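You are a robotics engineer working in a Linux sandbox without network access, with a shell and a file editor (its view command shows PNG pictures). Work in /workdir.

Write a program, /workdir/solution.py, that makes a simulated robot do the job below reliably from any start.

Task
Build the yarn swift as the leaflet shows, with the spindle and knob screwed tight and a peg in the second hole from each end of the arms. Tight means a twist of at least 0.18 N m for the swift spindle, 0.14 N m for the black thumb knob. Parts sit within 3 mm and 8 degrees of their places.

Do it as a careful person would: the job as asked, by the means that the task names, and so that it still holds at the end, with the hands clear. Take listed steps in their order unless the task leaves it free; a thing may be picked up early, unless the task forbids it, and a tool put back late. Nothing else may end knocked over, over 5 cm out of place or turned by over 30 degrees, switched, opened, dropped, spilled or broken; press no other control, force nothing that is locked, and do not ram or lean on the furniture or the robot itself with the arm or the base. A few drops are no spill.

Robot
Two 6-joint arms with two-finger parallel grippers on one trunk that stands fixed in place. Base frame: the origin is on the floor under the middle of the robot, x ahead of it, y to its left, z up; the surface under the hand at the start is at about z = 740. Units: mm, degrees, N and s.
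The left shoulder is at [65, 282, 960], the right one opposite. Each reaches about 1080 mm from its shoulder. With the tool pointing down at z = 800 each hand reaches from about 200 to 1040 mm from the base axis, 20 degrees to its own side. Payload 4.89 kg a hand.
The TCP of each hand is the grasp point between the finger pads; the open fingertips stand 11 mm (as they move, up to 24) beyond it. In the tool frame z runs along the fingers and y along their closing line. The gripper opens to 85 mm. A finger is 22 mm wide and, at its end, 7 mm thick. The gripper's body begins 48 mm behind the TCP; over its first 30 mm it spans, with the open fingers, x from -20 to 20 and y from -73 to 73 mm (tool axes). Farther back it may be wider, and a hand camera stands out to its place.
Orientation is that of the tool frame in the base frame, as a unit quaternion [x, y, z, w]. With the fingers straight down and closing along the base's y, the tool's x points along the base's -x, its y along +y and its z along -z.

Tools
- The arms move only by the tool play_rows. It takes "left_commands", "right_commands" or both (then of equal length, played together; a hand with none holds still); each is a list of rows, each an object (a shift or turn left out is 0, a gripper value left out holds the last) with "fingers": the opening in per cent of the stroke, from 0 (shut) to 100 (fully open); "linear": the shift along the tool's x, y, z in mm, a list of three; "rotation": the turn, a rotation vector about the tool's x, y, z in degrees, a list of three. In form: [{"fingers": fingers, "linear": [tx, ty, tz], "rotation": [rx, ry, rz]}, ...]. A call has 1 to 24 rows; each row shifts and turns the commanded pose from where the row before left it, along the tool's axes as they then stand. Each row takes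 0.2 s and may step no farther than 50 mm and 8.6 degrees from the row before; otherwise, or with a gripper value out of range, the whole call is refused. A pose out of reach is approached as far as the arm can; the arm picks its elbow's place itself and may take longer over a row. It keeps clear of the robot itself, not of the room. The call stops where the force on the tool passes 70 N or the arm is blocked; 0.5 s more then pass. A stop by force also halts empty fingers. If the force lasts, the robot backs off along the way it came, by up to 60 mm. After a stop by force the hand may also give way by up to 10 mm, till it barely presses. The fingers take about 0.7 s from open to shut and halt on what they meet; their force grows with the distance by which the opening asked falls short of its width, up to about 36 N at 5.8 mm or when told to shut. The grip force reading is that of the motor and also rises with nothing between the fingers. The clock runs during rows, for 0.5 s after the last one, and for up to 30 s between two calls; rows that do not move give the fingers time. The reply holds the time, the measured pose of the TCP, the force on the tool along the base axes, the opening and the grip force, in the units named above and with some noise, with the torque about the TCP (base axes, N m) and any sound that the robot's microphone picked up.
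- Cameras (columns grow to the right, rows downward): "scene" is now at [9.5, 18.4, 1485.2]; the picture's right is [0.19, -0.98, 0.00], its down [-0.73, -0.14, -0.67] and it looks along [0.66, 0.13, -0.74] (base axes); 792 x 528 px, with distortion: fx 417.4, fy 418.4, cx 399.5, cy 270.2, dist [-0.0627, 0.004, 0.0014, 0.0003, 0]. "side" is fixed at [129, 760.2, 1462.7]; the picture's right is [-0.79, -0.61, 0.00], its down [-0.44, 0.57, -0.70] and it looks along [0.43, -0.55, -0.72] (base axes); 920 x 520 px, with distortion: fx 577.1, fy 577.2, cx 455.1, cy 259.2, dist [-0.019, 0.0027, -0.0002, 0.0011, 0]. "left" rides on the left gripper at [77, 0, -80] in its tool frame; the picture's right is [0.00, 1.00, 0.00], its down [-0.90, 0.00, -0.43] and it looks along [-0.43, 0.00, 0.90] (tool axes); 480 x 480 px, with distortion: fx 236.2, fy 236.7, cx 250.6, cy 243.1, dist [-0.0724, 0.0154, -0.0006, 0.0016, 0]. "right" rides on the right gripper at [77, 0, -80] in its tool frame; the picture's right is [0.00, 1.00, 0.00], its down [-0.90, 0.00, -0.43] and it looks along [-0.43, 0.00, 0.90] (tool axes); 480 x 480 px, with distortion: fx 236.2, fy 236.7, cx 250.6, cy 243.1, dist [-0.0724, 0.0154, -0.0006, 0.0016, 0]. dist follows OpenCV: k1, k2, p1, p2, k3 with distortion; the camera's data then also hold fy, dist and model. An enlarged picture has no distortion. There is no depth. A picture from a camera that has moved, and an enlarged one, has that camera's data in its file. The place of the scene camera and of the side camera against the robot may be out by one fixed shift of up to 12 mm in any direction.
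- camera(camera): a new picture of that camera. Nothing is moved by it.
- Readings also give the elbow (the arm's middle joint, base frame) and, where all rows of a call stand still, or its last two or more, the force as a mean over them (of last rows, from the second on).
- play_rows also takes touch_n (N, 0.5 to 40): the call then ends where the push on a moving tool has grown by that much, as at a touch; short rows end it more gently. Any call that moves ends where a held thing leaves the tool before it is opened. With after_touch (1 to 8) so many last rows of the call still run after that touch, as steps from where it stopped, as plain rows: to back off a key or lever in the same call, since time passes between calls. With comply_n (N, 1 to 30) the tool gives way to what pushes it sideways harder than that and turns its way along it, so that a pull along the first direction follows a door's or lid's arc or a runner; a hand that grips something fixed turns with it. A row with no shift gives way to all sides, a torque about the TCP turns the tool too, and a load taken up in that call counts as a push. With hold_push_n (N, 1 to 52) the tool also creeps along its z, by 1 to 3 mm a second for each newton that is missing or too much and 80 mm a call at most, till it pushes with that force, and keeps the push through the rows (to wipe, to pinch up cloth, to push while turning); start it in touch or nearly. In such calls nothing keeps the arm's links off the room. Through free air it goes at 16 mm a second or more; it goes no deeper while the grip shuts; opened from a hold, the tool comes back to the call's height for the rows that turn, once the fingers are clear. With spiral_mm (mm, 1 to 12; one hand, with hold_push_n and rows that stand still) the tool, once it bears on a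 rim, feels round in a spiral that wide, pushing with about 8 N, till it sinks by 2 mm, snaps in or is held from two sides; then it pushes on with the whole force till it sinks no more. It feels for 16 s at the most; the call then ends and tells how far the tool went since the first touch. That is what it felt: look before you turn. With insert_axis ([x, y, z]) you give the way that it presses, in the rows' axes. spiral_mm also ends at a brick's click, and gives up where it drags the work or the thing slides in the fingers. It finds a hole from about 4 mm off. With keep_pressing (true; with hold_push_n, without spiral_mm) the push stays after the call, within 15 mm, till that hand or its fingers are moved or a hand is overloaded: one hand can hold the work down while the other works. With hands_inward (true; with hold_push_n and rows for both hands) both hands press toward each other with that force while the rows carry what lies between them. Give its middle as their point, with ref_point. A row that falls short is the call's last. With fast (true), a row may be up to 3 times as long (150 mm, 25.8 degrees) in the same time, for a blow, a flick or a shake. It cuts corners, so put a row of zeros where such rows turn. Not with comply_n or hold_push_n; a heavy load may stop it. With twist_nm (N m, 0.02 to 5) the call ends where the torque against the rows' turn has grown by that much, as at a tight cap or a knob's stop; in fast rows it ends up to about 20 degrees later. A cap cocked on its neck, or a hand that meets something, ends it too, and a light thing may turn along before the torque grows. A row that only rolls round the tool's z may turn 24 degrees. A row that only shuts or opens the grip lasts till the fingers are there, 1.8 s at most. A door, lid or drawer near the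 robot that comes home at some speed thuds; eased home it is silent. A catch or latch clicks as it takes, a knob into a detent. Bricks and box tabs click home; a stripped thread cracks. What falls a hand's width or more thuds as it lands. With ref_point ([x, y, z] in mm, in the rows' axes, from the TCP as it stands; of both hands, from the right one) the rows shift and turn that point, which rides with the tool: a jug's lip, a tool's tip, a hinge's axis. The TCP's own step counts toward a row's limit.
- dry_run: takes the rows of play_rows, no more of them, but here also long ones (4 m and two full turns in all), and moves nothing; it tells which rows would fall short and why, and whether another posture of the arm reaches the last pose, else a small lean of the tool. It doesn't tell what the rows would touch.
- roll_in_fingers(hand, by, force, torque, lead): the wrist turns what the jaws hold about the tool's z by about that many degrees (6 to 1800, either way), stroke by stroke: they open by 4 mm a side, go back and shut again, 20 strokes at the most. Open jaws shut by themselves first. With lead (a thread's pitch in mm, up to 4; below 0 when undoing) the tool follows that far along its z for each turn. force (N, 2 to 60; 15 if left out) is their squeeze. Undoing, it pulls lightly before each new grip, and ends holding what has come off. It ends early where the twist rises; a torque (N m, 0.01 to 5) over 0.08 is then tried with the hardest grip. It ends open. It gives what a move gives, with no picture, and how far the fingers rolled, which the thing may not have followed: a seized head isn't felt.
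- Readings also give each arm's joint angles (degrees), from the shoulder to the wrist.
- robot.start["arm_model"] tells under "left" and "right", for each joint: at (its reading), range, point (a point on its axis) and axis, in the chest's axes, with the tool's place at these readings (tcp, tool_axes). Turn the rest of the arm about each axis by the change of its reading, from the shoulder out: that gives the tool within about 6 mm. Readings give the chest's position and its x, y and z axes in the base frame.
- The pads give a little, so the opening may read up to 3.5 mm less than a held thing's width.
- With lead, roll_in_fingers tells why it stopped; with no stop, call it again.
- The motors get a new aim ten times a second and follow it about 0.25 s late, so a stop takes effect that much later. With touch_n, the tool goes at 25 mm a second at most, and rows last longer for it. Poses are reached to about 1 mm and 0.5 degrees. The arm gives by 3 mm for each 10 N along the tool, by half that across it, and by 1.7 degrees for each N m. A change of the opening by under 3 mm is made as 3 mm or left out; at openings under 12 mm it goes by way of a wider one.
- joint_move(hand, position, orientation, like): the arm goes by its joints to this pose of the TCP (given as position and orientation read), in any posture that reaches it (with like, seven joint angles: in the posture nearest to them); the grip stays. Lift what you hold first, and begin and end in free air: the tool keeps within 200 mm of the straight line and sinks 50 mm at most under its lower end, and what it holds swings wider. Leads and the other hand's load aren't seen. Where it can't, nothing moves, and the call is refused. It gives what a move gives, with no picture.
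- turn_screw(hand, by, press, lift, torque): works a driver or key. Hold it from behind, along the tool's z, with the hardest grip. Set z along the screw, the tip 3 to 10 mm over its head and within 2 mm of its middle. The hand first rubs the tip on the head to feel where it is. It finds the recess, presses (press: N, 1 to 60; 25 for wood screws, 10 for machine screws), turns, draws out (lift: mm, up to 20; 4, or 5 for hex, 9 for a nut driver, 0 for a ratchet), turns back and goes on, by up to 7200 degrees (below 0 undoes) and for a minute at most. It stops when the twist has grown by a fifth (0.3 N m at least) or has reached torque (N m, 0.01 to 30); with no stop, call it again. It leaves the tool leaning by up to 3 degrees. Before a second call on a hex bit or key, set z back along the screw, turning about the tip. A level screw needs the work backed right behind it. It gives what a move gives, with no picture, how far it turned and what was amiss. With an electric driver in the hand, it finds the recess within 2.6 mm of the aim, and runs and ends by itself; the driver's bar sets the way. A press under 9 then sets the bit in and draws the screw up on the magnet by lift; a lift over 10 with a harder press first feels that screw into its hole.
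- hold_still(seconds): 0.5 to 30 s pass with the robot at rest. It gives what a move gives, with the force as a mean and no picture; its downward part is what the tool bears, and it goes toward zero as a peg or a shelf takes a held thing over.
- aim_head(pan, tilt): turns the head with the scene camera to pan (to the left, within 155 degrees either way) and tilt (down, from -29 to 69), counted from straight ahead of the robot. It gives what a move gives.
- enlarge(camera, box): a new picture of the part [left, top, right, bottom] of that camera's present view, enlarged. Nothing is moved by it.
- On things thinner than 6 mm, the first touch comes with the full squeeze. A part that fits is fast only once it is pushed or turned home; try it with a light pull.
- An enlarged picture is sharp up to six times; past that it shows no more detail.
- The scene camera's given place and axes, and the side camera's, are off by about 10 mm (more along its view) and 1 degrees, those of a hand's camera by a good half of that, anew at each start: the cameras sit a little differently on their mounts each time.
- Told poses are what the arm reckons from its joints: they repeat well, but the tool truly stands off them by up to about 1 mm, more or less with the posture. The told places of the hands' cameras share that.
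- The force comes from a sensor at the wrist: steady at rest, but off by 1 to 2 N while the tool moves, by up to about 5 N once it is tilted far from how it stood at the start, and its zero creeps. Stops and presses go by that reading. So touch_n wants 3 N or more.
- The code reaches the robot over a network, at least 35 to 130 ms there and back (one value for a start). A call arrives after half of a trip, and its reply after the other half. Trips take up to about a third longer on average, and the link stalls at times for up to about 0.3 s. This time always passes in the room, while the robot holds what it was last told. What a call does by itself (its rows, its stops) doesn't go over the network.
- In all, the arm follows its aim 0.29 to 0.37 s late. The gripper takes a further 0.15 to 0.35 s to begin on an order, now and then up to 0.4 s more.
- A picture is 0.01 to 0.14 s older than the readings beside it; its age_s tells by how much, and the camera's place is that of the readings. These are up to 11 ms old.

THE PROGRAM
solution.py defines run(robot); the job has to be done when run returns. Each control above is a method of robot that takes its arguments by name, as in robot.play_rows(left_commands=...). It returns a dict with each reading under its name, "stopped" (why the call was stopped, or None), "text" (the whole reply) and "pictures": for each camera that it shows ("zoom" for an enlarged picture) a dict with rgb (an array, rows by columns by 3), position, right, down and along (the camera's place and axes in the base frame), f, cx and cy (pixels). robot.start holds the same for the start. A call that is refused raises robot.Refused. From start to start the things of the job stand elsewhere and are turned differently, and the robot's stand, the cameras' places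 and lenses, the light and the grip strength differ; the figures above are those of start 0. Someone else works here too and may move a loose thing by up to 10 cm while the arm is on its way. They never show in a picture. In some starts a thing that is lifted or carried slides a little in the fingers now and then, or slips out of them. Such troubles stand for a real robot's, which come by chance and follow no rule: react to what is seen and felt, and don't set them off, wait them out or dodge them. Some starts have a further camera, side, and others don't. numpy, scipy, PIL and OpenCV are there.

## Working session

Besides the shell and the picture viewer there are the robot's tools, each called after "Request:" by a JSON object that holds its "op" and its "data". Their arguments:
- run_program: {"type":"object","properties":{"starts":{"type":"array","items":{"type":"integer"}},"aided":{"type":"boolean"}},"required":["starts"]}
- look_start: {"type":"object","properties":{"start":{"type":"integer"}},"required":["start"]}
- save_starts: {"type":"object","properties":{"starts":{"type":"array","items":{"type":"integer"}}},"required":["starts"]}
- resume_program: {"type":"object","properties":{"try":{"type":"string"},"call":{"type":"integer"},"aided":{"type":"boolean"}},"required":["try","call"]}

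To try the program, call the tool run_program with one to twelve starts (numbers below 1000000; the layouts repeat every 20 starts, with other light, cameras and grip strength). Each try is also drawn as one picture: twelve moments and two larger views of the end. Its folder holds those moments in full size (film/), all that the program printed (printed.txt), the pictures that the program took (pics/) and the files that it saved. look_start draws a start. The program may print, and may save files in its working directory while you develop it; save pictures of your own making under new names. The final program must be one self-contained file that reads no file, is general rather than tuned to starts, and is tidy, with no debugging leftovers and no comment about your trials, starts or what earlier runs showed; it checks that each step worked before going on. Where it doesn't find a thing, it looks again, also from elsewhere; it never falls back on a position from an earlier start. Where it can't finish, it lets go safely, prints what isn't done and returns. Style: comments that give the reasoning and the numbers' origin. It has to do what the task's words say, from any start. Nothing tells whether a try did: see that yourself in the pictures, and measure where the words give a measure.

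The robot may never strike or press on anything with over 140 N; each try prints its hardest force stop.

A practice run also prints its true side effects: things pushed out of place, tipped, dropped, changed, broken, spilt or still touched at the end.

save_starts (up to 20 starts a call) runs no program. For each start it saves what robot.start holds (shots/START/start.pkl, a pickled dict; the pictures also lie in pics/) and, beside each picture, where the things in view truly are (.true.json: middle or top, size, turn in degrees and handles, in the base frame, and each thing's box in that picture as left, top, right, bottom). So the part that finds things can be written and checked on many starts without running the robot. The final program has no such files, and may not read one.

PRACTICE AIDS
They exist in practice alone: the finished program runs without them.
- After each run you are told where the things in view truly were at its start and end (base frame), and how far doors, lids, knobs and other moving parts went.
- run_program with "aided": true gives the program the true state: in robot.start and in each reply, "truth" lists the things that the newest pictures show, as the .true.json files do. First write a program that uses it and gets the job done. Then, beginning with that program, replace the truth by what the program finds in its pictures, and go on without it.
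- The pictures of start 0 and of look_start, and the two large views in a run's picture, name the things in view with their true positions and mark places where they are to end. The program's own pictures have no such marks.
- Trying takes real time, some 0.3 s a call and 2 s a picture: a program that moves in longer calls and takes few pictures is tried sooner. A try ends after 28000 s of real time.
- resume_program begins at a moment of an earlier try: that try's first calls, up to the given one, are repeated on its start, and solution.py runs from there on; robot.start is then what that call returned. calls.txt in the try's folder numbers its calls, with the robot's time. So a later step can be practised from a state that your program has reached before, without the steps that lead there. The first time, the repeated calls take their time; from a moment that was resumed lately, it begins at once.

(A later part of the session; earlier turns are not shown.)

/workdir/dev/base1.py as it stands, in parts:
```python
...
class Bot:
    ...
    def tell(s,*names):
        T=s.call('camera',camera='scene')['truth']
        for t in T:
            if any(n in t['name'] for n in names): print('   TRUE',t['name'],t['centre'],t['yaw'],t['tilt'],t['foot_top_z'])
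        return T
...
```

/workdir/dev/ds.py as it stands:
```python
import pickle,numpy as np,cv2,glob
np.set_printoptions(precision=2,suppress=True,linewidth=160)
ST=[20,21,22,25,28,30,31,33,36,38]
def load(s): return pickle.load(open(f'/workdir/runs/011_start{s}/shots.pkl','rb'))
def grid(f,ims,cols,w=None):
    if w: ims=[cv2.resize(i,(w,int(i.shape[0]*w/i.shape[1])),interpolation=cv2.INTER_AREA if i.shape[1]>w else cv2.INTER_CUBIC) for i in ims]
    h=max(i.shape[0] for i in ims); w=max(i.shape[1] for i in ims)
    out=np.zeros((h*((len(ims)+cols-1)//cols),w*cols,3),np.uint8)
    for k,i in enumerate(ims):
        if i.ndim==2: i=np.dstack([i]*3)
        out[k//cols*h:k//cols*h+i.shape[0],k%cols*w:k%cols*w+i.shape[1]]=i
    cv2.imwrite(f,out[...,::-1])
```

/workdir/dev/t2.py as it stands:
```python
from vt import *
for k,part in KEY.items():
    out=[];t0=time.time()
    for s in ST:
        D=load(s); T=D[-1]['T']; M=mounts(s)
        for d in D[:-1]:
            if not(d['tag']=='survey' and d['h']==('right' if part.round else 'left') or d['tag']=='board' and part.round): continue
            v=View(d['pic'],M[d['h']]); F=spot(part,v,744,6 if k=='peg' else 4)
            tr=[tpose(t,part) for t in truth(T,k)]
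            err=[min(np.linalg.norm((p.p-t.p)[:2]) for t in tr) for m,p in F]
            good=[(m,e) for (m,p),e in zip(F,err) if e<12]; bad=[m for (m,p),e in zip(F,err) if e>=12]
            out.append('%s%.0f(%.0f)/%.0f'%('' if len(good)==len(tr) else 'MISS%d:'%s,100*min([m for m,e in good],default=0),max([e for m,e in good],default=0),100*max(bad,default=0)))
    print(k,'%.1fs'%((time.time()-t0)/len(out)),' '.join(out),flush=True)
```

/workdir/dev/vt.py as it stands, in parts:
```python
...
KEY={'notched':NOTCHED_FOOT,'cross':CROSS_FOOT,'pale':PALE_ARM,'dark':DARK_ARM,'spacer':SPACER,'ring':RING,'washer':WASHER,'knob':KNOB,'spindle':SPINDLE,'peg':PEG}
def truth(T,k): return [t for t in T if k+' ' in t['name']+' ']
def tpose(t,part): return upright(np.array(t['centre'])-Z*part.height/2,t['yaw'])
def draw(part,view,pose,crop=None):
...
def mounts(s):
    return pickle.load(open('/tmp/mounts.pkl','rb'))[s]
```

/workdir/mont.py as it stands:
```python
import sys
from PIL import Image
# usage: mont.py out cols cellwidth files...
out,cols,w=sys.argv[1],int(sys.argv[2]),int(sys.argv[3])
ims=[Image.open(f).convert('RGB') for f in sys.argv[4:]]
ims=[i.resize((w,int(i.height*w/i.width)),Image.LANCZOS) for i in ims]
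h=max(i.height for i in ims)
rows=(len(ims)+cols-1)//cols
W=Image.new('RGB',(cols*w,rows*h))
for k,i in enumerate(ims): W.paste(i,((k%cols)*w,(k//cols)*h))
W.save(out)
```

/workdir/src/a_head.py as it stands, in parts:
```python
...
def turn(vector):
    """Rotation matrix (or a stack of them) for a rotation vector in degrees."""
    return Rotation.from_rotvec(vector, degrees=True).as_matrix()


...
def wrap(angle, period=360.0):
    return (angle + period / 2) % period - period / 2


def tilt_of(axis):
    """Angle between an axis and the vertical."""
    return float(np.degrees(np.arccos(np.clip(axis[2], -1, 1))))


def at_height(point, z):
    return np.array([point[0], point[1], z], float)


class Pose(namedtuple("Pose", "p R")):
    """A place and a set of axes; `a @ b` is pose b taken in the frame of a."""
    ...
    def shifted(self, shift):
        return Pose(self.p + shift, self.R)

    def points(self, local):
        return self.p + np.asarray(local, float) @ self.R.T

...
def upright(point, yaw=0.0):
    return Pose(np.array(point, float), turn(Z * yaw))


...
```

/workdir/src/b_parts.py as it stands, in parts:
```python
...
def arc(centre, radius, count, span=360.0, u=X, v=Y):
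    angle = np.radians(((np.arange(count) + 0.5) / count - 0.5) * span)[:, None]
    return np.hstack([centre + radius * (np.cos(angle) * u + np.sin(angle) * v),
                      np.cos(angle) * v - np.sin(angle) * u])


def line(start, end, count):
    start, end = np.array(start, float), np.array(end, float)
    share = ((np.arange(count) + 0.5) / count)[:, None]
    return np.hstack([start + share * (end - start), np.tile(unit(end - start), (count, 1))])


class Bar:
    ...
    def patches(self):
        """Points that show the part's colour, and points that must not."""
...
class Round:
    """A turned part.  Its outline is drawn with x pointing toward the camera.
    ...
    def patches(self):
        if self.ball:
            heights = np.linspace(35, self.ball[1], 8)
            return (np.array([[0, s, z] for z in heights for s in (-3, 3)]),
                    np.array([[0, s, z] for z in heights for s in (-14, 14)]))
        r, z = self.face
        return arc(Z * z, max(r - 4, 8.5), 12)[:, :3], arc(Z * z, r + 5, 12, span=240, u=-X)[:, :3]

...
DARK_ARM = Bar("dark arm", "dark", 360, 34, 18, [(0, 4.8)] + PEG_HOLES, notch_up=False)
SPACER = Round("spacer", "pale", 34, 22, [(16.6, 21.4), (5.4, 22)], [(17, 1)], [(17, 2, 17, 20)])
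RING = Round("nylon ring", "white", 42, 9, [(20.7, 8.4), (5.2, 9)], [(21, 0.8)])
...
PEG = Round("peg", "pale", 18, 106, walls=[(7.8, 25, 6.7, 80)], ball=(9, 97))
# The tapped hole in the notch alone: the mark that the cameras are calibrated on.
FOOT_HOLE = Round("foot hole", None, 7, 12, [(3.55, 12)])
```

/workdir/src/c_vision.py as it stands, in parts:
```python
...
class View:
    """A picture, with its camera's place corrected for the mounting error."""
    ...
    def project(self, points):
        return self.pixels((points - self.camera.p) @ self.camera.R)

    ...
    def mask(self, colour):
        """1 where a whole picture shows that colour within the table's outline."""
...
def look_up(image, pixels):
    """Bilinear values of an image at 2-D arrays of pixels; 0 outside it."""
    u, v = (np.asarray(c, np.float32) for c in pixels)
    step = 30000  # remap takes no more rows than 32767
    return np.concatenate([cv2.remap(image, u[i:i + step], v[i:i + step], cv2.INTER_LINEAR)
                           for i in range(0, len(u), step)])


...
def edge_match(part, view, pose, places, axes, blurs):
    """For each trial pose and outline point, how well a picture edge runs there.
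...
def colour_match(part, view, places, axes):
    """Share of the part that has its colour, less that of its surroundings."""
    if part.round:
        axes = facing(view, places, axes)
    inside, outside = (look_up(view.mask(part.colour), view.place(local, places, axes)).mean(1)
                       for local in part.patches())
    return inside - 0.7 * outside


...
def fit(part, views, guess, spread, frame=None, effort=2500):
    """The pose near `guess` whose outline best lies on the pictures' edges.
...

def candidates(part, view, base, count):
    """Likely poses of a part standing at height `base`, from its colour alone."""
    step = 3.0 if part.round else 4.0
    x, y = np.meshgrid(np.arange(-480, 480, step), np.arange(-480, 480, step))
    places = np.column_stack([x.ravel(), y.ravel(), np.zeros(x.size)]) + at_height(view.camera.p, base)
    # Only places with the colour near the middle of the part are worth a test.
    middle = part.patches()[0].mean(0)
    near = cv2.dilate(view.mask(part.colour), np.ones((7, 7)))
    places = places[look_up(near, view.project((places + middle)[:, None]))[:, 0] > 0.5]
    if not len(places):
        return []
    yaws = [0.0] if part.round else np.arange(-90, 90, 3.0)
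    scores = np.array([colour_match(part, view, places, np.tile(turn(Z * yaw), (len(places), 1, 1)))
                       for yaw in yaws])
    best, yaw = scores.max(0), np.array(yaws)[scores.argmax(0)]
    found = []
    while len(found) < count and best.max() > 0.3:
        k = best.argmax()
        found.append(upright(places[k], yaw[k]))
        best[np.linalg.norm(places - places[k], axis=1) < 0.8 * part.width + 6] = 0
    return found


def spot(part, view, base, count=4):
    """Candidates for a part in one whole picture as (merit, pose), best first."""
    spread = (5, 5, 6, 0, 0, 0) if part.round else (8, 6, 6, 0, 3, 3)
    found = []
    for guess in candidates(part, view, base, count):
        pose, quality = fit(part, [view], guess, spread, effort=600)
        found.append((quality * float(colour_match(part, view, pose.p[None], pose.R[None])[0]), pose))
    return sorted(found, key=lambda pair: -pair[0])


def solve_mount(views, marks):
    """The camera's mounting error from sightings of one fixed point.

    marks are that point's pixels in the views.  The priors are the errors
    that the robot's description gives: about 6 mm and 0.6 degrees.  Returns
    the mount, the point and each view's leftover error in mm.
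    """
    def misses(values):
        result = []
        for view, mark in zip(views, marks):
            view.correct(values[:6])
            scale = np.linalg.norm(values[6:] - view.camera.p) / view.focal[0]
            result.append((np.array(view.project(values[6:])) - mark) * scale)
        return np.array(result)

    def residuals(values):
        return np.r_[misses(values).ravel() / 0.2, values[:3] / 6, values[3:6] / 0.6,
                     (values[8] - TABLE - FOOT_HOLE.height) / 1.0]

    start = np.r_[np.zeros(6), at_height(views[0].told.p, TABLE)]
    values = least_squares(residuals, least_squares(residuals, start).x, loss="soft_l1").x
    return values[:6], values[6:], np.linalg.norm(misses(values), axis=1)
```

View /tmp/a.png

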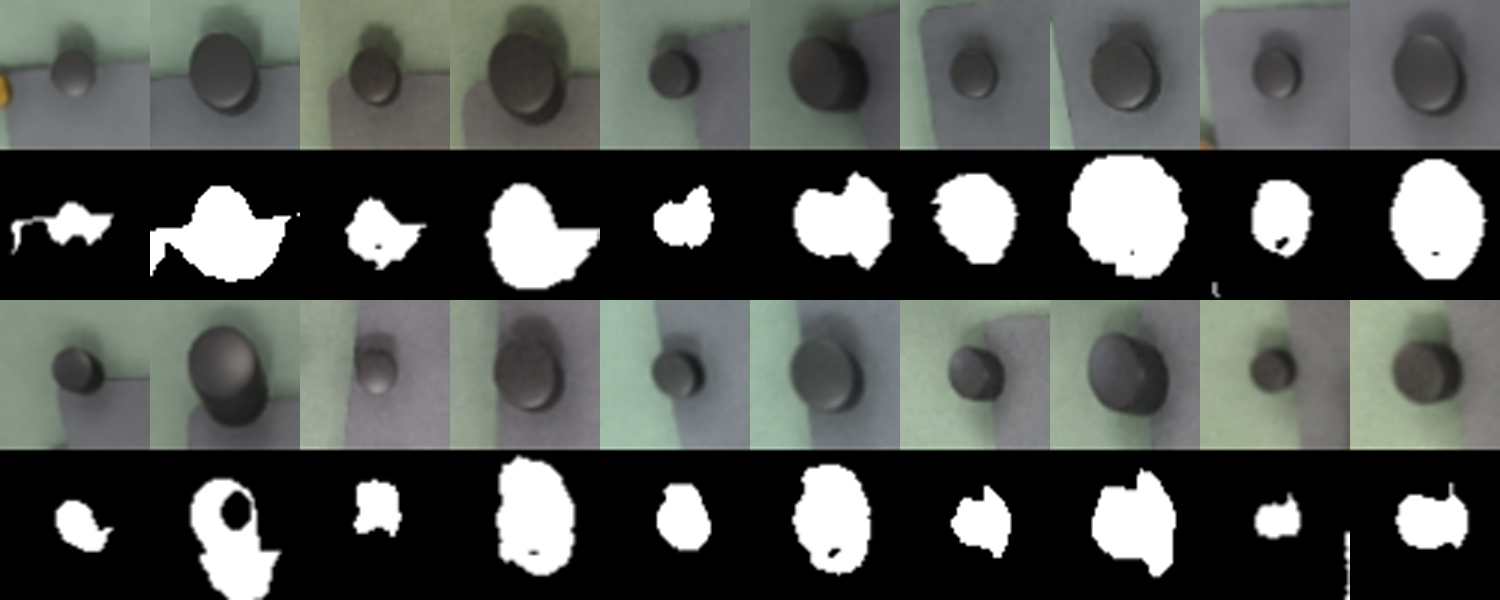

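```bash
cd /workdir/dev; python3 - <<'E'
f='../src/c_vision.py'; s=open(f).read()
a=s.index('def candidates('); b=s.index('def solve_mount(')
s=s[:a]+'''def candidates(part, view, base, count):
    """Likely poses of a part standing at height `base`, from a grid search."""
    step = 2.0 if part.round else 4.0
    x, y = np.meshgrid(np.arange(-480, 480, step), np.arange(-480, 480, step))
    places = np.column_stack([x.ravel(), y.ravel(), np.zeros(x.size)]) + at_height(view.camera.p, base)
    # Only places with the colour near the middle of the part are worth a test.
    middle = part.patches()[0].mean(0)
    near = cv2.dilate(view.mask(part.colour), np.ones((7, 7)))
    places = places[look_up(near, view.project((places + middle)[:, None]))[:, 0] > 0.5]
    if not len(places):
        return []
    yaws = np.array([0.0]) if part.round else np.arange(-90, 90, 3.0)
    stacks = [np.tile(turn(Z * yaw), (len(places), 1, 1)) for yaw in yaws]
    scores = np.array([colour_match(part, view, places, axes) for axes in stacks])
    best, yaw = scores.max(0), yaws[scores.argmax(0)]
    if part.round:  # shadows blur a small part's colour, but not its rim
        typical = upright(at_height(view.camera.p, base) + X * 100)
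        best *= 2 * edge_match(part, view, typical, places, stacks[0], (1.5,))[0].mean(1)
    found = []
    while len(found) < count and best.max() > 0.25:
        k = best.argmax()
        found.append(upright(places[k], yaw[k]))
        best[np.linalg.norm(places - places[k], axis=1) < 30] = 0
    return found


def spot(part, view, base, count=4):
    """Candidates for a part in one whole picture as (merit, pose), best first."""
    spread = (8, 6, 6, 0, 3, 3) if not part.round else (4, 4, 0, 0, 0, 0) if part.height > 50 else (4, 4, 4, 15, 15, 0)
    found = []
    for guess in candidates(part, view, base, count):
        pose, quality = fit(part, [view], guess, spread, effort=600)
        found.append((quality * float(colour_match(part, view, pose.p[None], pose.R[None])[0]), pose))
    return sorted(found, key=lambda pair: -pair[0])


'''+s[b:]
s=s.replace('''    return inside - 0.7 * outside
''','''    return inside - 0.7 * outside if part.colour != "black" else 0.5 + 0.5 * inside - 0.15 * outside
''')
open(f,'w').write(s)
E
sed -i 's/spot(part,v,744,/spot(part,v,747 if part.height>50 else 744,/; s/for k,part in KEY.items():/for k,part in list(KEY.items())[4:]:/' t2.py; python3 t2.py
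```

```text
spacer 0.3s 74(2)/16 70(2)/16 67(2)/22 66(1)/24 74(3)/18 68(2)/17 72(1)/19 68(3)/0 66(2)/23 71(3)/15 68(2)/15 70(1)/23 71(2)/22 70(2)/24 66(2)/19 69(3)/15 69(4)/25 66(2)/13 72(2)/21 68(2)/19
ring 0.1s 77(1)/0 77(1)/0 70(1)/0 67(2)/0 75(1)/0 76(2)/0 68(1)/0 61(1)/0 76(0)/14 75(1)/0 74(2)/0 77(1)/0 75(3)/0 74(2)/0 73(1)/0 67(0)/0 74(1)/14 69(2)/0 73(3)/0 68(2)/0
washer 0.1s 56(1)/0 54(3)/0 74(2)/0 75(2)/0 67(1)/0 71(1)/0 63(3)/0 68(3)/0 73(1)/0 82(0)/22 51(3)/0 60(1)/0 66(2)/0 61(3)/0 71(1)/0 71(3)/0 60(3)/0 67(4)/0 69(4)/0 69(2)/0
knob 0.2s 38(4)/36 64(2)/36 54(2)/42 59(1)/38 61(0)/32 60(3)/38 40(4)/39 52(3)/37 MISS28:0(0)/49 58(1)/38 56(1)/27 46(5)/44 MISS31:0(0)/46 49(0)/32 43(1)/46 49(2)/42 54(2)/44 59(3)/34 59(4)/34 63(2)/43
spindle 0.2s 37(1)/0 39(1)/0 42(1)/15 39(1)/0 34(1)/0 38(0)/0 37(0)/16 35(0)/0 39(1)/0 41(1)/0 36(3)/0 41(1)/0 33(2)/0 39(1)/0 38(1)/0 41(1)/0 45(1)/15 38(1)/13 36(2)/17 40(1)/0
peg 0.3s 49(9)/25 63(1)/16 33(2)/20 29(1)/13 50(2)/19 62(1)/18 52(1)/22 60(1)/19 46(2)/16 24(1)/14 MISS30:58(2)/27 61(1)/18 MISS31:52(2)/40 54(2)/14 45(3)/19 56(1)/19 48(2)/19 58(1)/22 43(2)/23 55(1)/18
```

```bash
cd /workdir/dev; cat > t4.py <<'E'
from vt import *
ims=[]
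rng=np.random.default_rng(1)
for k in sys.argv[1:]:
    part=KEY[k]; t0=time.time(); out=[]
    for s in ST:
        D=load(s); T=D[-1]['T']; M=mounts(s)
        V=[View(d['pic'],M[d['h']]) for d in D[:-1] if d['tag']==k]
        t=truth(T,k)[0]; tp=tpose(t,part)
        g=tp.shifted(rng.uniform(-3,3,3)); g=Pose(at_height(g.p,743 if part.height<50 else 747),turn(Z*rng.uniform(-2,2))@g.R)
        sp=(10,10,8,14,5,4) if not part.round else (8,8,2,0,0,0) if part.height>50 else (12,12,7,28,28,0)
        p,q=fit(part,V,g,sp,effort=4000)
        c=p.points(Z*part.height/2); e=c-t['centre']
        out.append('%d: %5.1f %5.1f %5.1f base %.1f tilt %4.1f/%2d dyaw %4.1f q %.2f'%(s,*e,p.p[2],tilt_of(p.R[:,2]),t['tilt'],0 if part.round else wrap(p.yaw-t['yaw'],180),q))
        if s in (20,22,28,30): ims+=[draw(part,v,p,part.round) for v in V]
    print(k,'%.1fs'%((time.time()-t0)/10)); [print('   ',a,'   |  ',b) for a,b in zip(out[:5],out[5:])]
grid('/tmp/a.png',ims,8,200)
E
python3 t4.py spacer ring washer knob spindle peg
```

```text
spacer 0.3s
    20:  -0.6  -0.5   1.8 base 747.8 tilt  1.6/ 0 dyaw  0.0 q 0.65    |   30:  -0.2   0.2  -0.2 base 745.8 tilt  1.9/ 0 dyaw  0.0 q 0.61
    21:   0.4  -0.4  -0.0 base 746.0 tilt  1.6/ 0 dyaw  0.0 q 0.64    |   31:  -0.2   0.4  -0.4 base 745.6 tilt  2.1/ 0 dyaw  0.0 q 0.65
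    22:   0.2   0.1   0.6 base 746.6 tilt  1.6/ 0 dyaw  0.0 q 0.66    |   33:  -0.6   0.0   1.9 base 747.9 tilt  1.6/ 0 dyaw  0.0 q 0.69
    25:   0.7  -0.1   1.4 base 747.4 tilt  1.8/ 0 dyaw  0.0 q 0.63    |   36:  -0.4  -0.5   1.2 base 747.2 tilt  1.9/ 0 dyaw  0.0 q 0.56
    28:  -0.3   1.3   0.5 base 743.7 tilt  9.3/11 dyaw  0.0 q 0.68    |   38:  -0.2  -0.1  -0.3 base 745.7 tilt  2.1/ 0 dyaw  0.0 q 0.51
ring 0.3s
    20:  -0.5   0.6   2.6 base 748.1 tilt  2.3/ 0 dyaw  0.0 q 0.73    |   30:  -0.4   0.2   0.9 base 746.4 tilt  1.9/ 0 dyaw  0.0 q 0.68
    21:   0.3  -0.5   0.1 base 745.7 tilt 11.1/15 dyaw  0.0 q 0.65    |   31:  -0.3   0.7  -0.6 base 744.9 tilt  2.2/ 0 dyaw  0.0 q 0.71
    22:  -0.5   0.3   1.7 base 747.2 tilt  2.5/ 0 dyaw  0.0 q 0.69    |   33:   0.2  -0.2   1.1 base 745.7 tilt 10.7/15 dyaw  0.0 q 0.66
    25:  -0.0   0.4   1.3 base 746.9 tilt 14.1/16 dyaw  0.0 q 0.65    |   36:  -0.6  -0.7   1.5 base 745.1 tilt 11.2/11 dyaw  0.0 q 0.68
    28:   0.6   1.4   0.6 base 746.1 tilt  3.0/ 0 dyaw  0.0 q 0.67    |   38:  -0.9   0.0   1.5 base 747.1 tilt 11.6/15 dyaw  0.0 q 0.65
washer 0.3s
    20:  -0.1  -0.2   2.0 base 745.8 tilt 20.8/23 dyaw  0.0 q 0.65    |   30:  -0.2   0.4  -1.0 base 742.7 tilt 18.4/19 dyaw  0.0 q 0.57
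    21:   0.6  -0.9  -1.7 base 743.8 tilt  3.4/ 0 dyaw  0.0 q 0.66    |   31:   0.4   0.4  -2.2 base 737.3 tilt  3.7/ 0 dyaw  0.0 q 0.69
    22:  -0.4   0.3   1.0 base 746.5 tilt  4.4/ 0 dyaw  0.0 q 0.69    |   33:   0.4  -0.1  -0.4 base 739.1 tilt  3.3/ 0 dyaw  0.0 q 0.68
    25:   0.7  -0.4   1.6 base 741.1 tilt  2.5/ 0 dyaw  0.0 q 0.59    |   36:  -0.2  -0.5   0.3 base 739.9 tilt  2.9/ 0 dyaw  0.0 q 0.68
    28:   0.2   0.7   0.0 base 745.5 tilt  4.4/ 0 dyaw  0.0 q 0.69    |   38:   1.5  -0.8  -2.5 base 743.1 tilt 11.4/ 0 dyaw  0.0 q 0.56
knob 0.3s
    20:  -0.9   0.5   1.0 base 747.0 tilt  1.6/ 0 dyaw  0.0 q 0.55    |   30:   0.0   1.1   0.2 base 744.7 tilt 17.4/18 dyaw  0.0 q 0.46
    21:   0.2  -0.4  -0.6 base 745.4 tilt  1.9/ 0 dyaw  0.0 q 0.46    |   31:   0.2   0.4  -1.9 base 744.1 tilt  2.1/ 0 dyaw  0.0 q 0.56
    22:  -0.2   0.1  -0.3 base 744.2 tilt 18.5/17 dyaw  0.0 q 0.65    |   33:  -0.2   0.0  -0.3 base 745.7 tilt  1.7/ 0 dyaw  0.0 q 0.59
    25:   0.9  -0.5  -0.6 base 745.4 tilt  1.8/ 0 dyaw  0.0 q 0.56    |   36:  -0.1   0.5  -0.0 base 744.8 tilt 23.0/22 dyaw  0.0 q 0.66
    28:   0.4   1.0  -0.1 base 745.9 tilt  1.7/ 0 dyaw  0.0 q 0.56    |   38:   0.3  -0.1  -1.6 base 741.7 tilt 14.1/13 dyaw  0.0 q 0.57
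spindle 0.3s
    20:  -0.6  -0.0   0.2 base 747.2 tilt  0.0/ 0 dyaw  0.0 q 0.58    |   30:  -0.0   0.4   0.1 base 747.1 tilt  0.0/ 0 dyaw  0.0 q 0.56
    21:  -0.8  -0.3   0.4 base 747.4 tilt  0.0/ 0 dyaw  0.0 q 0.58    |   31:   0.6   0.0  -2.0 base 745.0 tilt  0.0/ 0 dyaw  0.0 q 0.52
    22:  -0.1  -0.0   1.2 base 748.2 tilt  0.0/ 0 dyaw  0.0 q 0.58    |   33:  -0.2  -0.3   0.4 base 747.4 tilt  0.0/ 0 dyaw  0.0 q 0.61
    25:  -0.0   0.3   1.1 base 748.1 tilt  0.0/ 0 dyaw  0.0 q 0.56    |   36:  -0.2  -0.3   1.4 base 748.4 tilt  0.0/ 0 dyaw  0.0 q 0.57
    28:   0.1   0.8   0.8 base 747.8 tilt  0.0/ 0 dyaw  0.0 q 0.60    |   38:  -0.2   0.3   0.7 base 747.7 tilt  0.0/ 0 dyaw  0.0 q 0.53
peg 0.2s
    20:  -0.6   0.1   2.0 base 749.0 tilt  0.0/ 0 dyaw  0.0 q 0.70    |   30:   0.3   0.3   0.9 base 747.9 tilt  0.0/ 0 dyaw  0.0 q 0.69
    21:  -0.6  -0.7   0.7 base 747.7 tilt  0.0/ 0 dyaw  0.0 q 0.64    |   31:   0.0  -0.1  -0.3 base 746.7 tilt  0.0/ 0 dyaw  0.0 q 0.70
    22:   0.0   0.9   2.0 base 749.0 tilt  0.0/ 0 dyaw  0.0 q 0.65    |   33:  -0.4  -0.5   1.3 base 748.3 tilt  0.0/ 0 dyaw  0.0 q 0.68
    25:   0.1  -0.1   1.7 base 748.7 tilt  0.0/ 0 dyaw  0.0 q 0.61    |   36:   0.1  -0.5   1.4 base 748.4 tilt  0.0/ 0 dyaw  0.0 q 0.63
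    28:   0.3   0.1   1.6 base 748.6 tilt  0.0/ 0 dyaw  0.0 q 0.68    |   38:   0.5   0.3   1.0 base 748.0 tilt  0.0/ 0 dyaw  0.0 q 0.65
```

View /tmp/a.png

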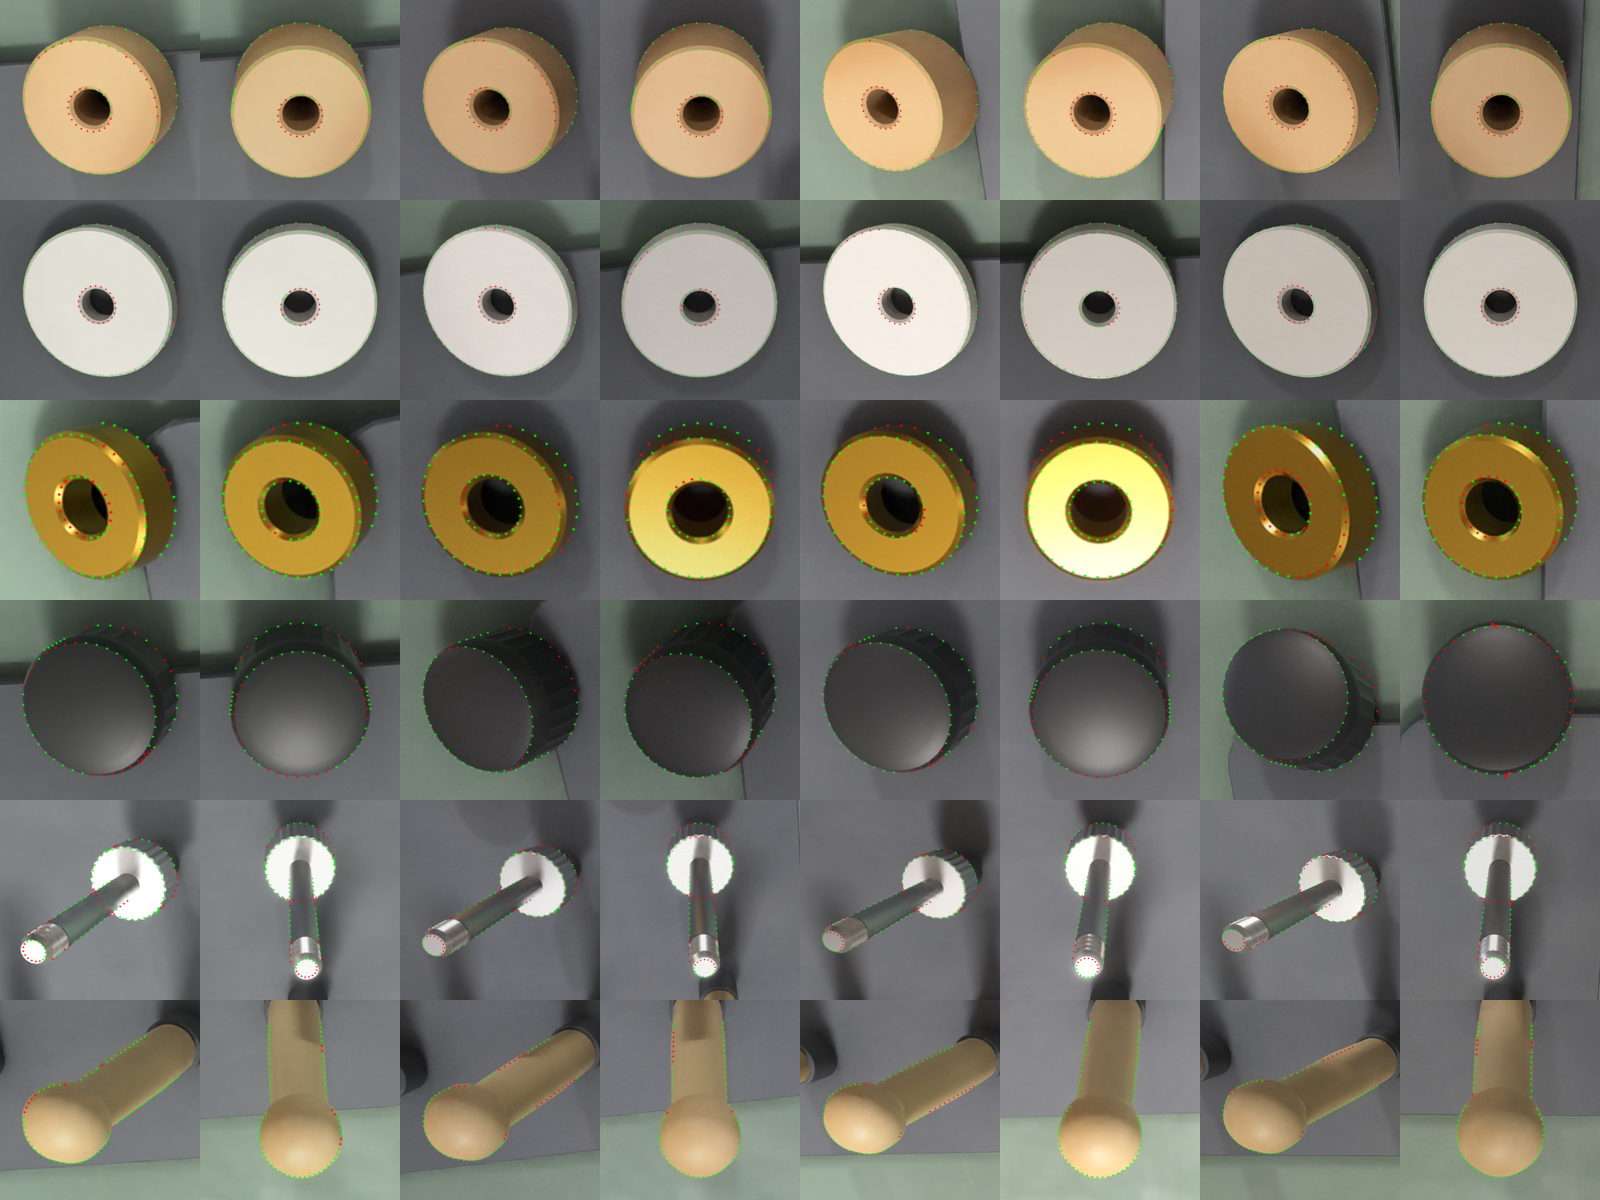

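```bash
cd /workdir/dev; cat > t5.py <<'E'
from vt import *
class One:
    round=True
    def __init__(s,o,h): s.o=o; s.height=h
    def outline(s,e): return s.o
rows=[]
for k in ('spacer','ring','washer','knob','spindle','peg'):
    part=KEY[k]; data=[]
    for s in ST:
        D=load(s); T=D[-1]['T']; M=mounts(s); t=truth(T,k)[0]
        if t['tilt']: continue
        V=[View(d['pic'],M[d['h']]) for d in D[:-1] if d['tag']==k]
        g=tpose(t,part); g=upright(at_height(g.p,t['foot_top_z'][0]))
        for v in V:
            p,q=fit(part,[v],g,(3,3,0,0,0,0),effort=300); data.append((v,p))
    def val(o): return np.mean([edge_match(One(o,part.height),v,p,p.p[None],p.R[None],(0.25,))[0].mean() for v,p in data])
    H=part.height; W=part.width/2
    if k=='peg':
        for z in (25,40,55,70,80):
            rs=np.arange(5.5,9,.1); print(' wall z',z,rs[np.argmax([val(np.vstack([line([0,s*r,z-3],[0,s*r,z+3],4) for s in (1,-1)])) for r in rs])].round(2))
        continue
    jobs={'spindle':[('collar',13,38,360),('skirt',13,23,150),('tip',3,108,360)]}.get(k,[('rim',W,H,360),('skirt',W,0,150)]+([('bore',5,H,360)] if k!='knob' else []))
    for nm,r0,z0,span in jobs:
        rs=np.arange(r0-2,r0+1.01,.2); zs=np.arange(z0-3,z0+2.01,.4)
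        A=np.array([[val(arc(Z*z,r,40,span)) for r in rs] for z in zs])
        pk=[(A[i,j],rs[j],zs[i]) for i in range(len(zs)) for j in range(len(rs)) if A[i,j]>=A[max(i-1,0):i+2,max(j-1,0):j+2].max()]
        print(k,nm,['q%.2f r%.1f z%.1f'%p for p in sorted(pk)[::-1][:3]],flush=True)
E
python3 t5.py
```

```text
spacer rim ['q0.58 r17.0 z20.6', 'q0.57 r16.6 z21.8', 'q0.02 r15.0 z21.0']
spacer skirt ['q0.61 r16.8 z-1.0', 'q0.59 r17.0 z-0.2', 'q0.19 r18.0 z-1.8']
spacer bore ['q0.55 r4.4 z20.6', 'q0.54 r5.0 z22.2', 'q0.39 r4.0 z19.0']
ring rim ['q0.70 r21.0 z7.6', 'q0.01 r19.0 z8.4']
ring skirt ['q0.59 r21.0 z-0.2', 'q0.58 r20.8 z-1.4', 'q0.46 r19.8 z1.8']
ring bore ['q0.70 r4.4 z7.6', 'q0.54 r5.0 z9.6', 'q0.21 r3.0 z7.6']
washer rim ['q0.59 r11.8 z8.0', 'q0.57 r11.4 z9.2']
washer skirt ['q0.54 r11.4 z-1.0', 'q0.53 r11.2 z-1.8', 'q0.53 r11.6 z-0.2']
washer bore ['q0.55 r4.8 z8.0', 'q0.50 r5.2 z9.6', 'q0.28 r3.8 z10.4']
knob rim ['q0.63 r14.0 z19.4', 'q0.55 r15.0 z17.0', 'q0.16 r13.0 z19.4']
knob skirt ['q0.46 r14.8 z0.6', 'q0.46 r15.0 z1.4', 'q0.42 r14.4 z-1.4']
spindle collar ['q0.52 r12.6 z37.4']
spindle skirt ['q0.39 r12.8 z22.4', 'q0.07 r14.0 z20.0', 'q0.07 r11.0 z24.8']
spindle tip ['q0.57 r3.0 z108.6', 'q0.34 r4.0 z107.0', 'q0.14 r1.4 z105.8']
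 wall z 25 8.0
 wall z 40 8.0
 wall z 55 7.6
 wall z 70 7.1
 wall z 80 6.8
```

```bash
cd /workdir; python3 - <<'E'
f='src/b_parts.py'; s=open(f).read()
a=s.index('SPACER = '); b=s.index('# The tapped hole')
s=s[:a]+'''SPACER = Round("spacer", "pale", 34, 22, [(17, 20.8), (4.4, 20.8)], [(17, 0.3)], [(17, 2, 17, 20)])
RING = Round("nylon ring", "white", 42, 9, [(21, 7.8), (4.4, 7.8)], [(21, 0.3)])
WASHER = Round("brass washer", "brass", 24, 9, [(11.8, 8.1), (4.7, 8.1)], [(11.8, 0.3)])
KNOB = Round("thumb knob", "black", 30, 20, [(14, 19.4), (15, 17)], [(14.9, 1)], [(15, 2, 15, 17)])
SPINDLE = Round("spindle", "white", 26, 108, [(12.6, 37.5), (3, 108.3)], [(12.8, 22.5)],
                [(4, 45, 4, 106), (13, 23, 13, 37)], face=(13, 38))
PEG = Round("peg", "pale", 18, 106, walls=[(8.3, 30, 6.8, 80)], ball=(9, 97))
'''+s[b:]
open(f,'w').write(s)
E
cd dev; python3 t4.py spacer ring washer knob | cut -c1-150; python3 t4.py notched cross pale dark; cd ../runs/012_start4/pics; python3 /workdir/mont.py /tmp/b.png 5 320 173_zoom.png 193_zoom.png 214_left.png 234_left.png 241_left.png 256_zoom.png 276_zoom.png 347_right.png 351_zoom.png 372_zoom.png
```

```text
spacer 0.3s
    20:  -0.7  -0.4   1.9 base 747.9 tilt  0.1/ 0 dyaw  0.0 q 0.84    |   30:  -0.1   0.2  -0.3 base 745.7 tilt  0.3/ 0 dyaw  0.0 q 0.87
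    21:   0.2  -0.3   0.4 base 746.4 tilt  0.3/ 0 dyaw  0.0 q 0.83    |   31:  -0.2   0.4  -0.6 base 745.4 tilt  0.3/ 0 dyaw  0.0 q 0.86
    22:   0.2   0.2   0.6 base 746.6 tilt  0.2/ 0 dyaw  0.0 q 0.86    |   33:  -0.4  -0.1   1.5 base 747.5 tilt  0.3/ 0 dyaw  0.0 q 0.84
    25:   0.8  -0.1   1.2 base 747.2 tilt  0.2/ 0 dyaw  0.0 q 0.85    |   36:  -0.2  -0.5   0.7 base 746.7 tilt  1.1/ 0 dyaw  0.0 q 0.76
    28:  -0.3   1.1   0.4 base 743.6 tilt 10.9/11 dyaw  0.0 q 0.84    |   38:  -0.0  -0.3  -1.0 base 745.0 tilt  0.9/ 0 dyaw  0.0 q 0.77
ring 0.3s
    20:  -0.4   0.5   2.4 base 747.9 tilt  0.2/ 0 dyaw  0.0 q 0.88    |   30:  -0.3   0.2   0.8 base 746.3 tilt  0.8/ 0 dyaw  0.0 q 0.85
    21:   0.2  -0.6  -0.4 base 745.2 tilt 14.7/15 dyaw  0.0 q 0.84    |   31:  -0.2   0.4  -1.1 base 744.4 tilt  0.5/ 0 dyaw  0.0 q 0.87
    22:  -0.3   0.2   1.3 base 746.8 tilt  0.4/ 0 dyaw  0.0 q 0.86    |   33:   0.1  -0.3   0.6 base 745.3 tilt 14.8/15 dyaw  0.0 q 0.85
    25:  -0.1   0.6   1.3 base 747.0 tilt 16.8/16 dyaw  0.0 q 0.82    |   36:  -0.5  -0.6   1.4 base 745.0 tilt 12.0/11 dyaw  0.0 q 0.82
    28:   0.6   1.2   0.2 base 745.7 tilt  0.6/ 0 dyaw  0.0 q 0.79    |   38:  -0.8  -0.2   0.9 base 746.5 tilt 11.9/15 dyaw  0.0 q 0.80
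washer 0.3s
    20:  -0.2  -0.2   2.5 base 746.4 tilt 22.0/23 dyaw  0.0 q 0.74    |   30:  -0.2   0.4  -0.8 base 743.0 tilt 18.0/19 dyaw  0.0 q 0.75
    21:   0.6  -0.9  -1.6 base 743.9 tilt  6.0/ 0 dyaw  0.0 q 0.58    |   31:   0.4   0.3  -2.3 base 737.2 tilt  6.3/ 0 dyaw  0.0 q 0.58
    22:  -0.3   0.4   0.6 base 746.1 tilt  0.3/ 0 dyaw  0.0 q 0.66    |   33:   0.3  -0.2  -0.5 base 739.1 tilt  6.3/ 0 dyaw  0.0 q 0.63
    25:   0.8  -0.3   1.3 base 740.9 tilt  6.8/ 0 dyaw  0.0 q 0.56    |   36:  -0.0  -0.5   0.1 base 739.6 tilt  5.9/ 0 dyaw  0.0 q 0.59
    28:   0.2   0.7  -0.1 base 745.4 tilt  1.1/ 0 dyaw  0.0 q 0.53    |   38:   1.5  -0.9  -2.8 base 742.8 tilt 10.7/ 0 dyaw  0.0 q 0.52
knob 0.3s
    20:  -0.7   0.5   1.1 base 747.1 tilt  0.4/ 0 dyaw  0.0 q 0.52    |   30:  -0.2   1.1   0.7 base 745.1 tilt 16.8/18 dyaw  0.0 q 0.40
    21:   0.3  -0.6  -0.6 base 745.4 tilt  0.5/ 0 dyaw  0.0 q 0.47    |   31:   0.1   0.3  -1.5 base 744.6 tilt  8.8/ 0 dyaw  0.0 q 0.50
    22:  -0.2   0.1   0.1 base 744.5 tilt 17.2/17 dyaw  0.0 q 0.59    |   33:  -0.1  -0.1  -0.2 base 745.8 tilt  0.6/ 0 dyaw  0.0 q 0.52
    25:   0.9  -0.6  -0.2 base 745.9 tilt  8.5/ 0 dyaw  0.0 q 0.52    |   36:  -0.0   0.2   0.0 base 744.7 tilt 21.2/22 dyaw  0.0 q 0.58
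    28:   0.5   0.9  -0.3 base 745.7 tilt  0.4/ 0 dyaw  0.0 q 0.47    |   38:   0.3  -0.2  -1.4 base 741.8 tilt 12.4/13 dyaw  0.0 q 0.52
notched 0.3s
    20:   0.5  -0.6  -0.5 base 739.5 tilt  1.0/ 0 dyaw  0.5 q 0.75    |   30:  -0.1  -0.8   0.4 base 740.4 tilt  1.5/ 0 dyaw  0.2 q 0.73
    21:   0.2  -0.1  -0.1 base 739.9 tilt  0.8/ 0 dyaw -0.2 q 0.63    |   31:  -1.4  -0.4   0.1 base 740.1 tilt  1.5/ 0 dyaw  0.4 q 0.60
    22:  -0.3   1.1   0.0 base 740.0 tilt  1.3/ 0 dyaw  0.1 q 0.64    |   33:  -0.7  -0.3  -0.6 base 739.4 tilt  0.1/ 0 dyaw -0.2 q 0.73
    25:   0.2  -1.5   0.2 base 740.2 tilt  0.5/ 0 dyaw  0.3 q 0.69    |   36:  -0.4  -0.1   1.2 base 741.2 tilt  0.2/ 0 dyaw  0.4 q 0.60
    28:  -0.4  -0.5  -0.3 base 739.7 tilt  0.6/ 0 dyaw -0.1 q 0.64    |   38:  -0.0  -1.3  -1.4 base 738.6 tilt  0.9/ 0 dyaw  0.2 q 0.70
cross 0.2s
    20:  -0.2  -0.3  -1.0 base 745.0 tilt  0.7/ 0 dyaw  0.0 q 0.58    |   30:  -0.6  -1.0   1.1 base 745.3 tilt 12.0/12 dyaw -0.2 q 0.70
    21:  -0.2  -1.0  -2.3 base 742.9 tilt 10.2/10 dyaw  0.5 q 0.55    |   31:  -1.2  -1.3  -0.4 base 744.6 tilt  4.1/ 4 dyaw -0.4 q 0.72
    22:  -1.5  -2.2   0.3 base 746.5 tilt  9.8/ 0 dyaw -0.4 q 0.53    |   33:  -0.3  -2.1   1.0 base 747.3 tilt 11.0/ 0 dyaw  0.1 q 0.53
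    25:  -0.3  -2.6   0.2 base 746.4 tilt 10.6/ 0 dyaw -0.1 q 0.56    |   36:   0.4  -2.4  -0.3 base 745.9 tilt 11.6/ 0 dyaw  0.1 q 0.57
    28:  -0.1  -2.1  -0.5 base 745.8 tilt 13.2/ 0 dyaw  0.2 q 0.52    |   38:  -0.2  -0.3  -1.2 base 742.9 tilt  8.4/ 8 dyaw -0.8 q 0.65
pale 0.4s
    20:  -0.7  -0.6  -0.3 base 745.7 tilt  6.5/ 4 dyaw -0.3 q 0.69    |   30:   0.2   0.1   0.4 base 746.4 tilt  0.5/ 0 dyaw  0.2 q 0.71
    21:   0.0  -0.4  -0.0 base 746.0 tilt  0.4/ 0 dyaw  0.0 q 0.62    |   31:  -0.8  -0.9   1.3 base 745.4 tilt  8.4/ 7 dyaw -0.1 q 0.57
    22:  -0.4  -0.5   0.2 base 746.2 tilt  2.6/ 0 dyaw -0.2 q 0.62    |   33:  -0.3  -0.3  -0.0 base 744.1 tilt  8.6/ 8 dyaw -0.2 q 0.63
    25:   0.1  -1.0   0.1 base 746.1 tilt  0.9/ 0 dyaw  0.0 q 0.62    |   36:  -0.0  -1.1   0.4 base 746.4 tilt  1.2/ 0 dyaw -0.1 q 0.63
    28:  -0.2  -0.4   0.1 base 745.2 tilt  6.0/ 5 dyaw  0.0 q 0.66    |   38:  -0.0  -1.1  -1.5 base 744.5 tilt  0.5/ 0 dyaw  0.1 q 0.67
dark 0.3s
    20:   0.2   0.1  -0.2 base 745.9 tilt  4.4/ 0 dyaw -0.1 q 0.66    |   30:   0.1  -0.3   0.6 base 746.6 tilt  2.0/ 0 dyaw  0.3 q 0.63
    21:   0.2  -0.0  -0.5 base 745.5 tilt  3.7/ 0 dyaw  0.1 q 0.59    |   31:  -0.6  -0.6  -0.3 base 745.7 tilt  3.2/ 0 dyaw  0.0 q 0.62
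    22:  -0.6  -2.0  -0.8 base 745.4 tilt 12.8/ 0 dyaw -0.2 q 0.52    |   33:  -0.6  -0.5  -0.6 base 745.4 tilt  2.7/ 0 dyaw -0.1 q 0.63
    25:   0.1  -2.2  -0.4 base 745.8 tilt 10.4/ 0 dyaw  0.0 q 0.56    |   36:   0.4  -2.2   0.1 base 746.3 tilt 11.4/ 0 dyaw -0.1 q 0.58
    28:  -0.2  -1.9   0.2 base 746.4 tilt 11.8/ 0 dyaw  0.0 q 0.57    |   38:   0.2  -2.4  -0.5 base 745.6 tilt 11.6/ 0 dyaw  0.2 q 0.56
```

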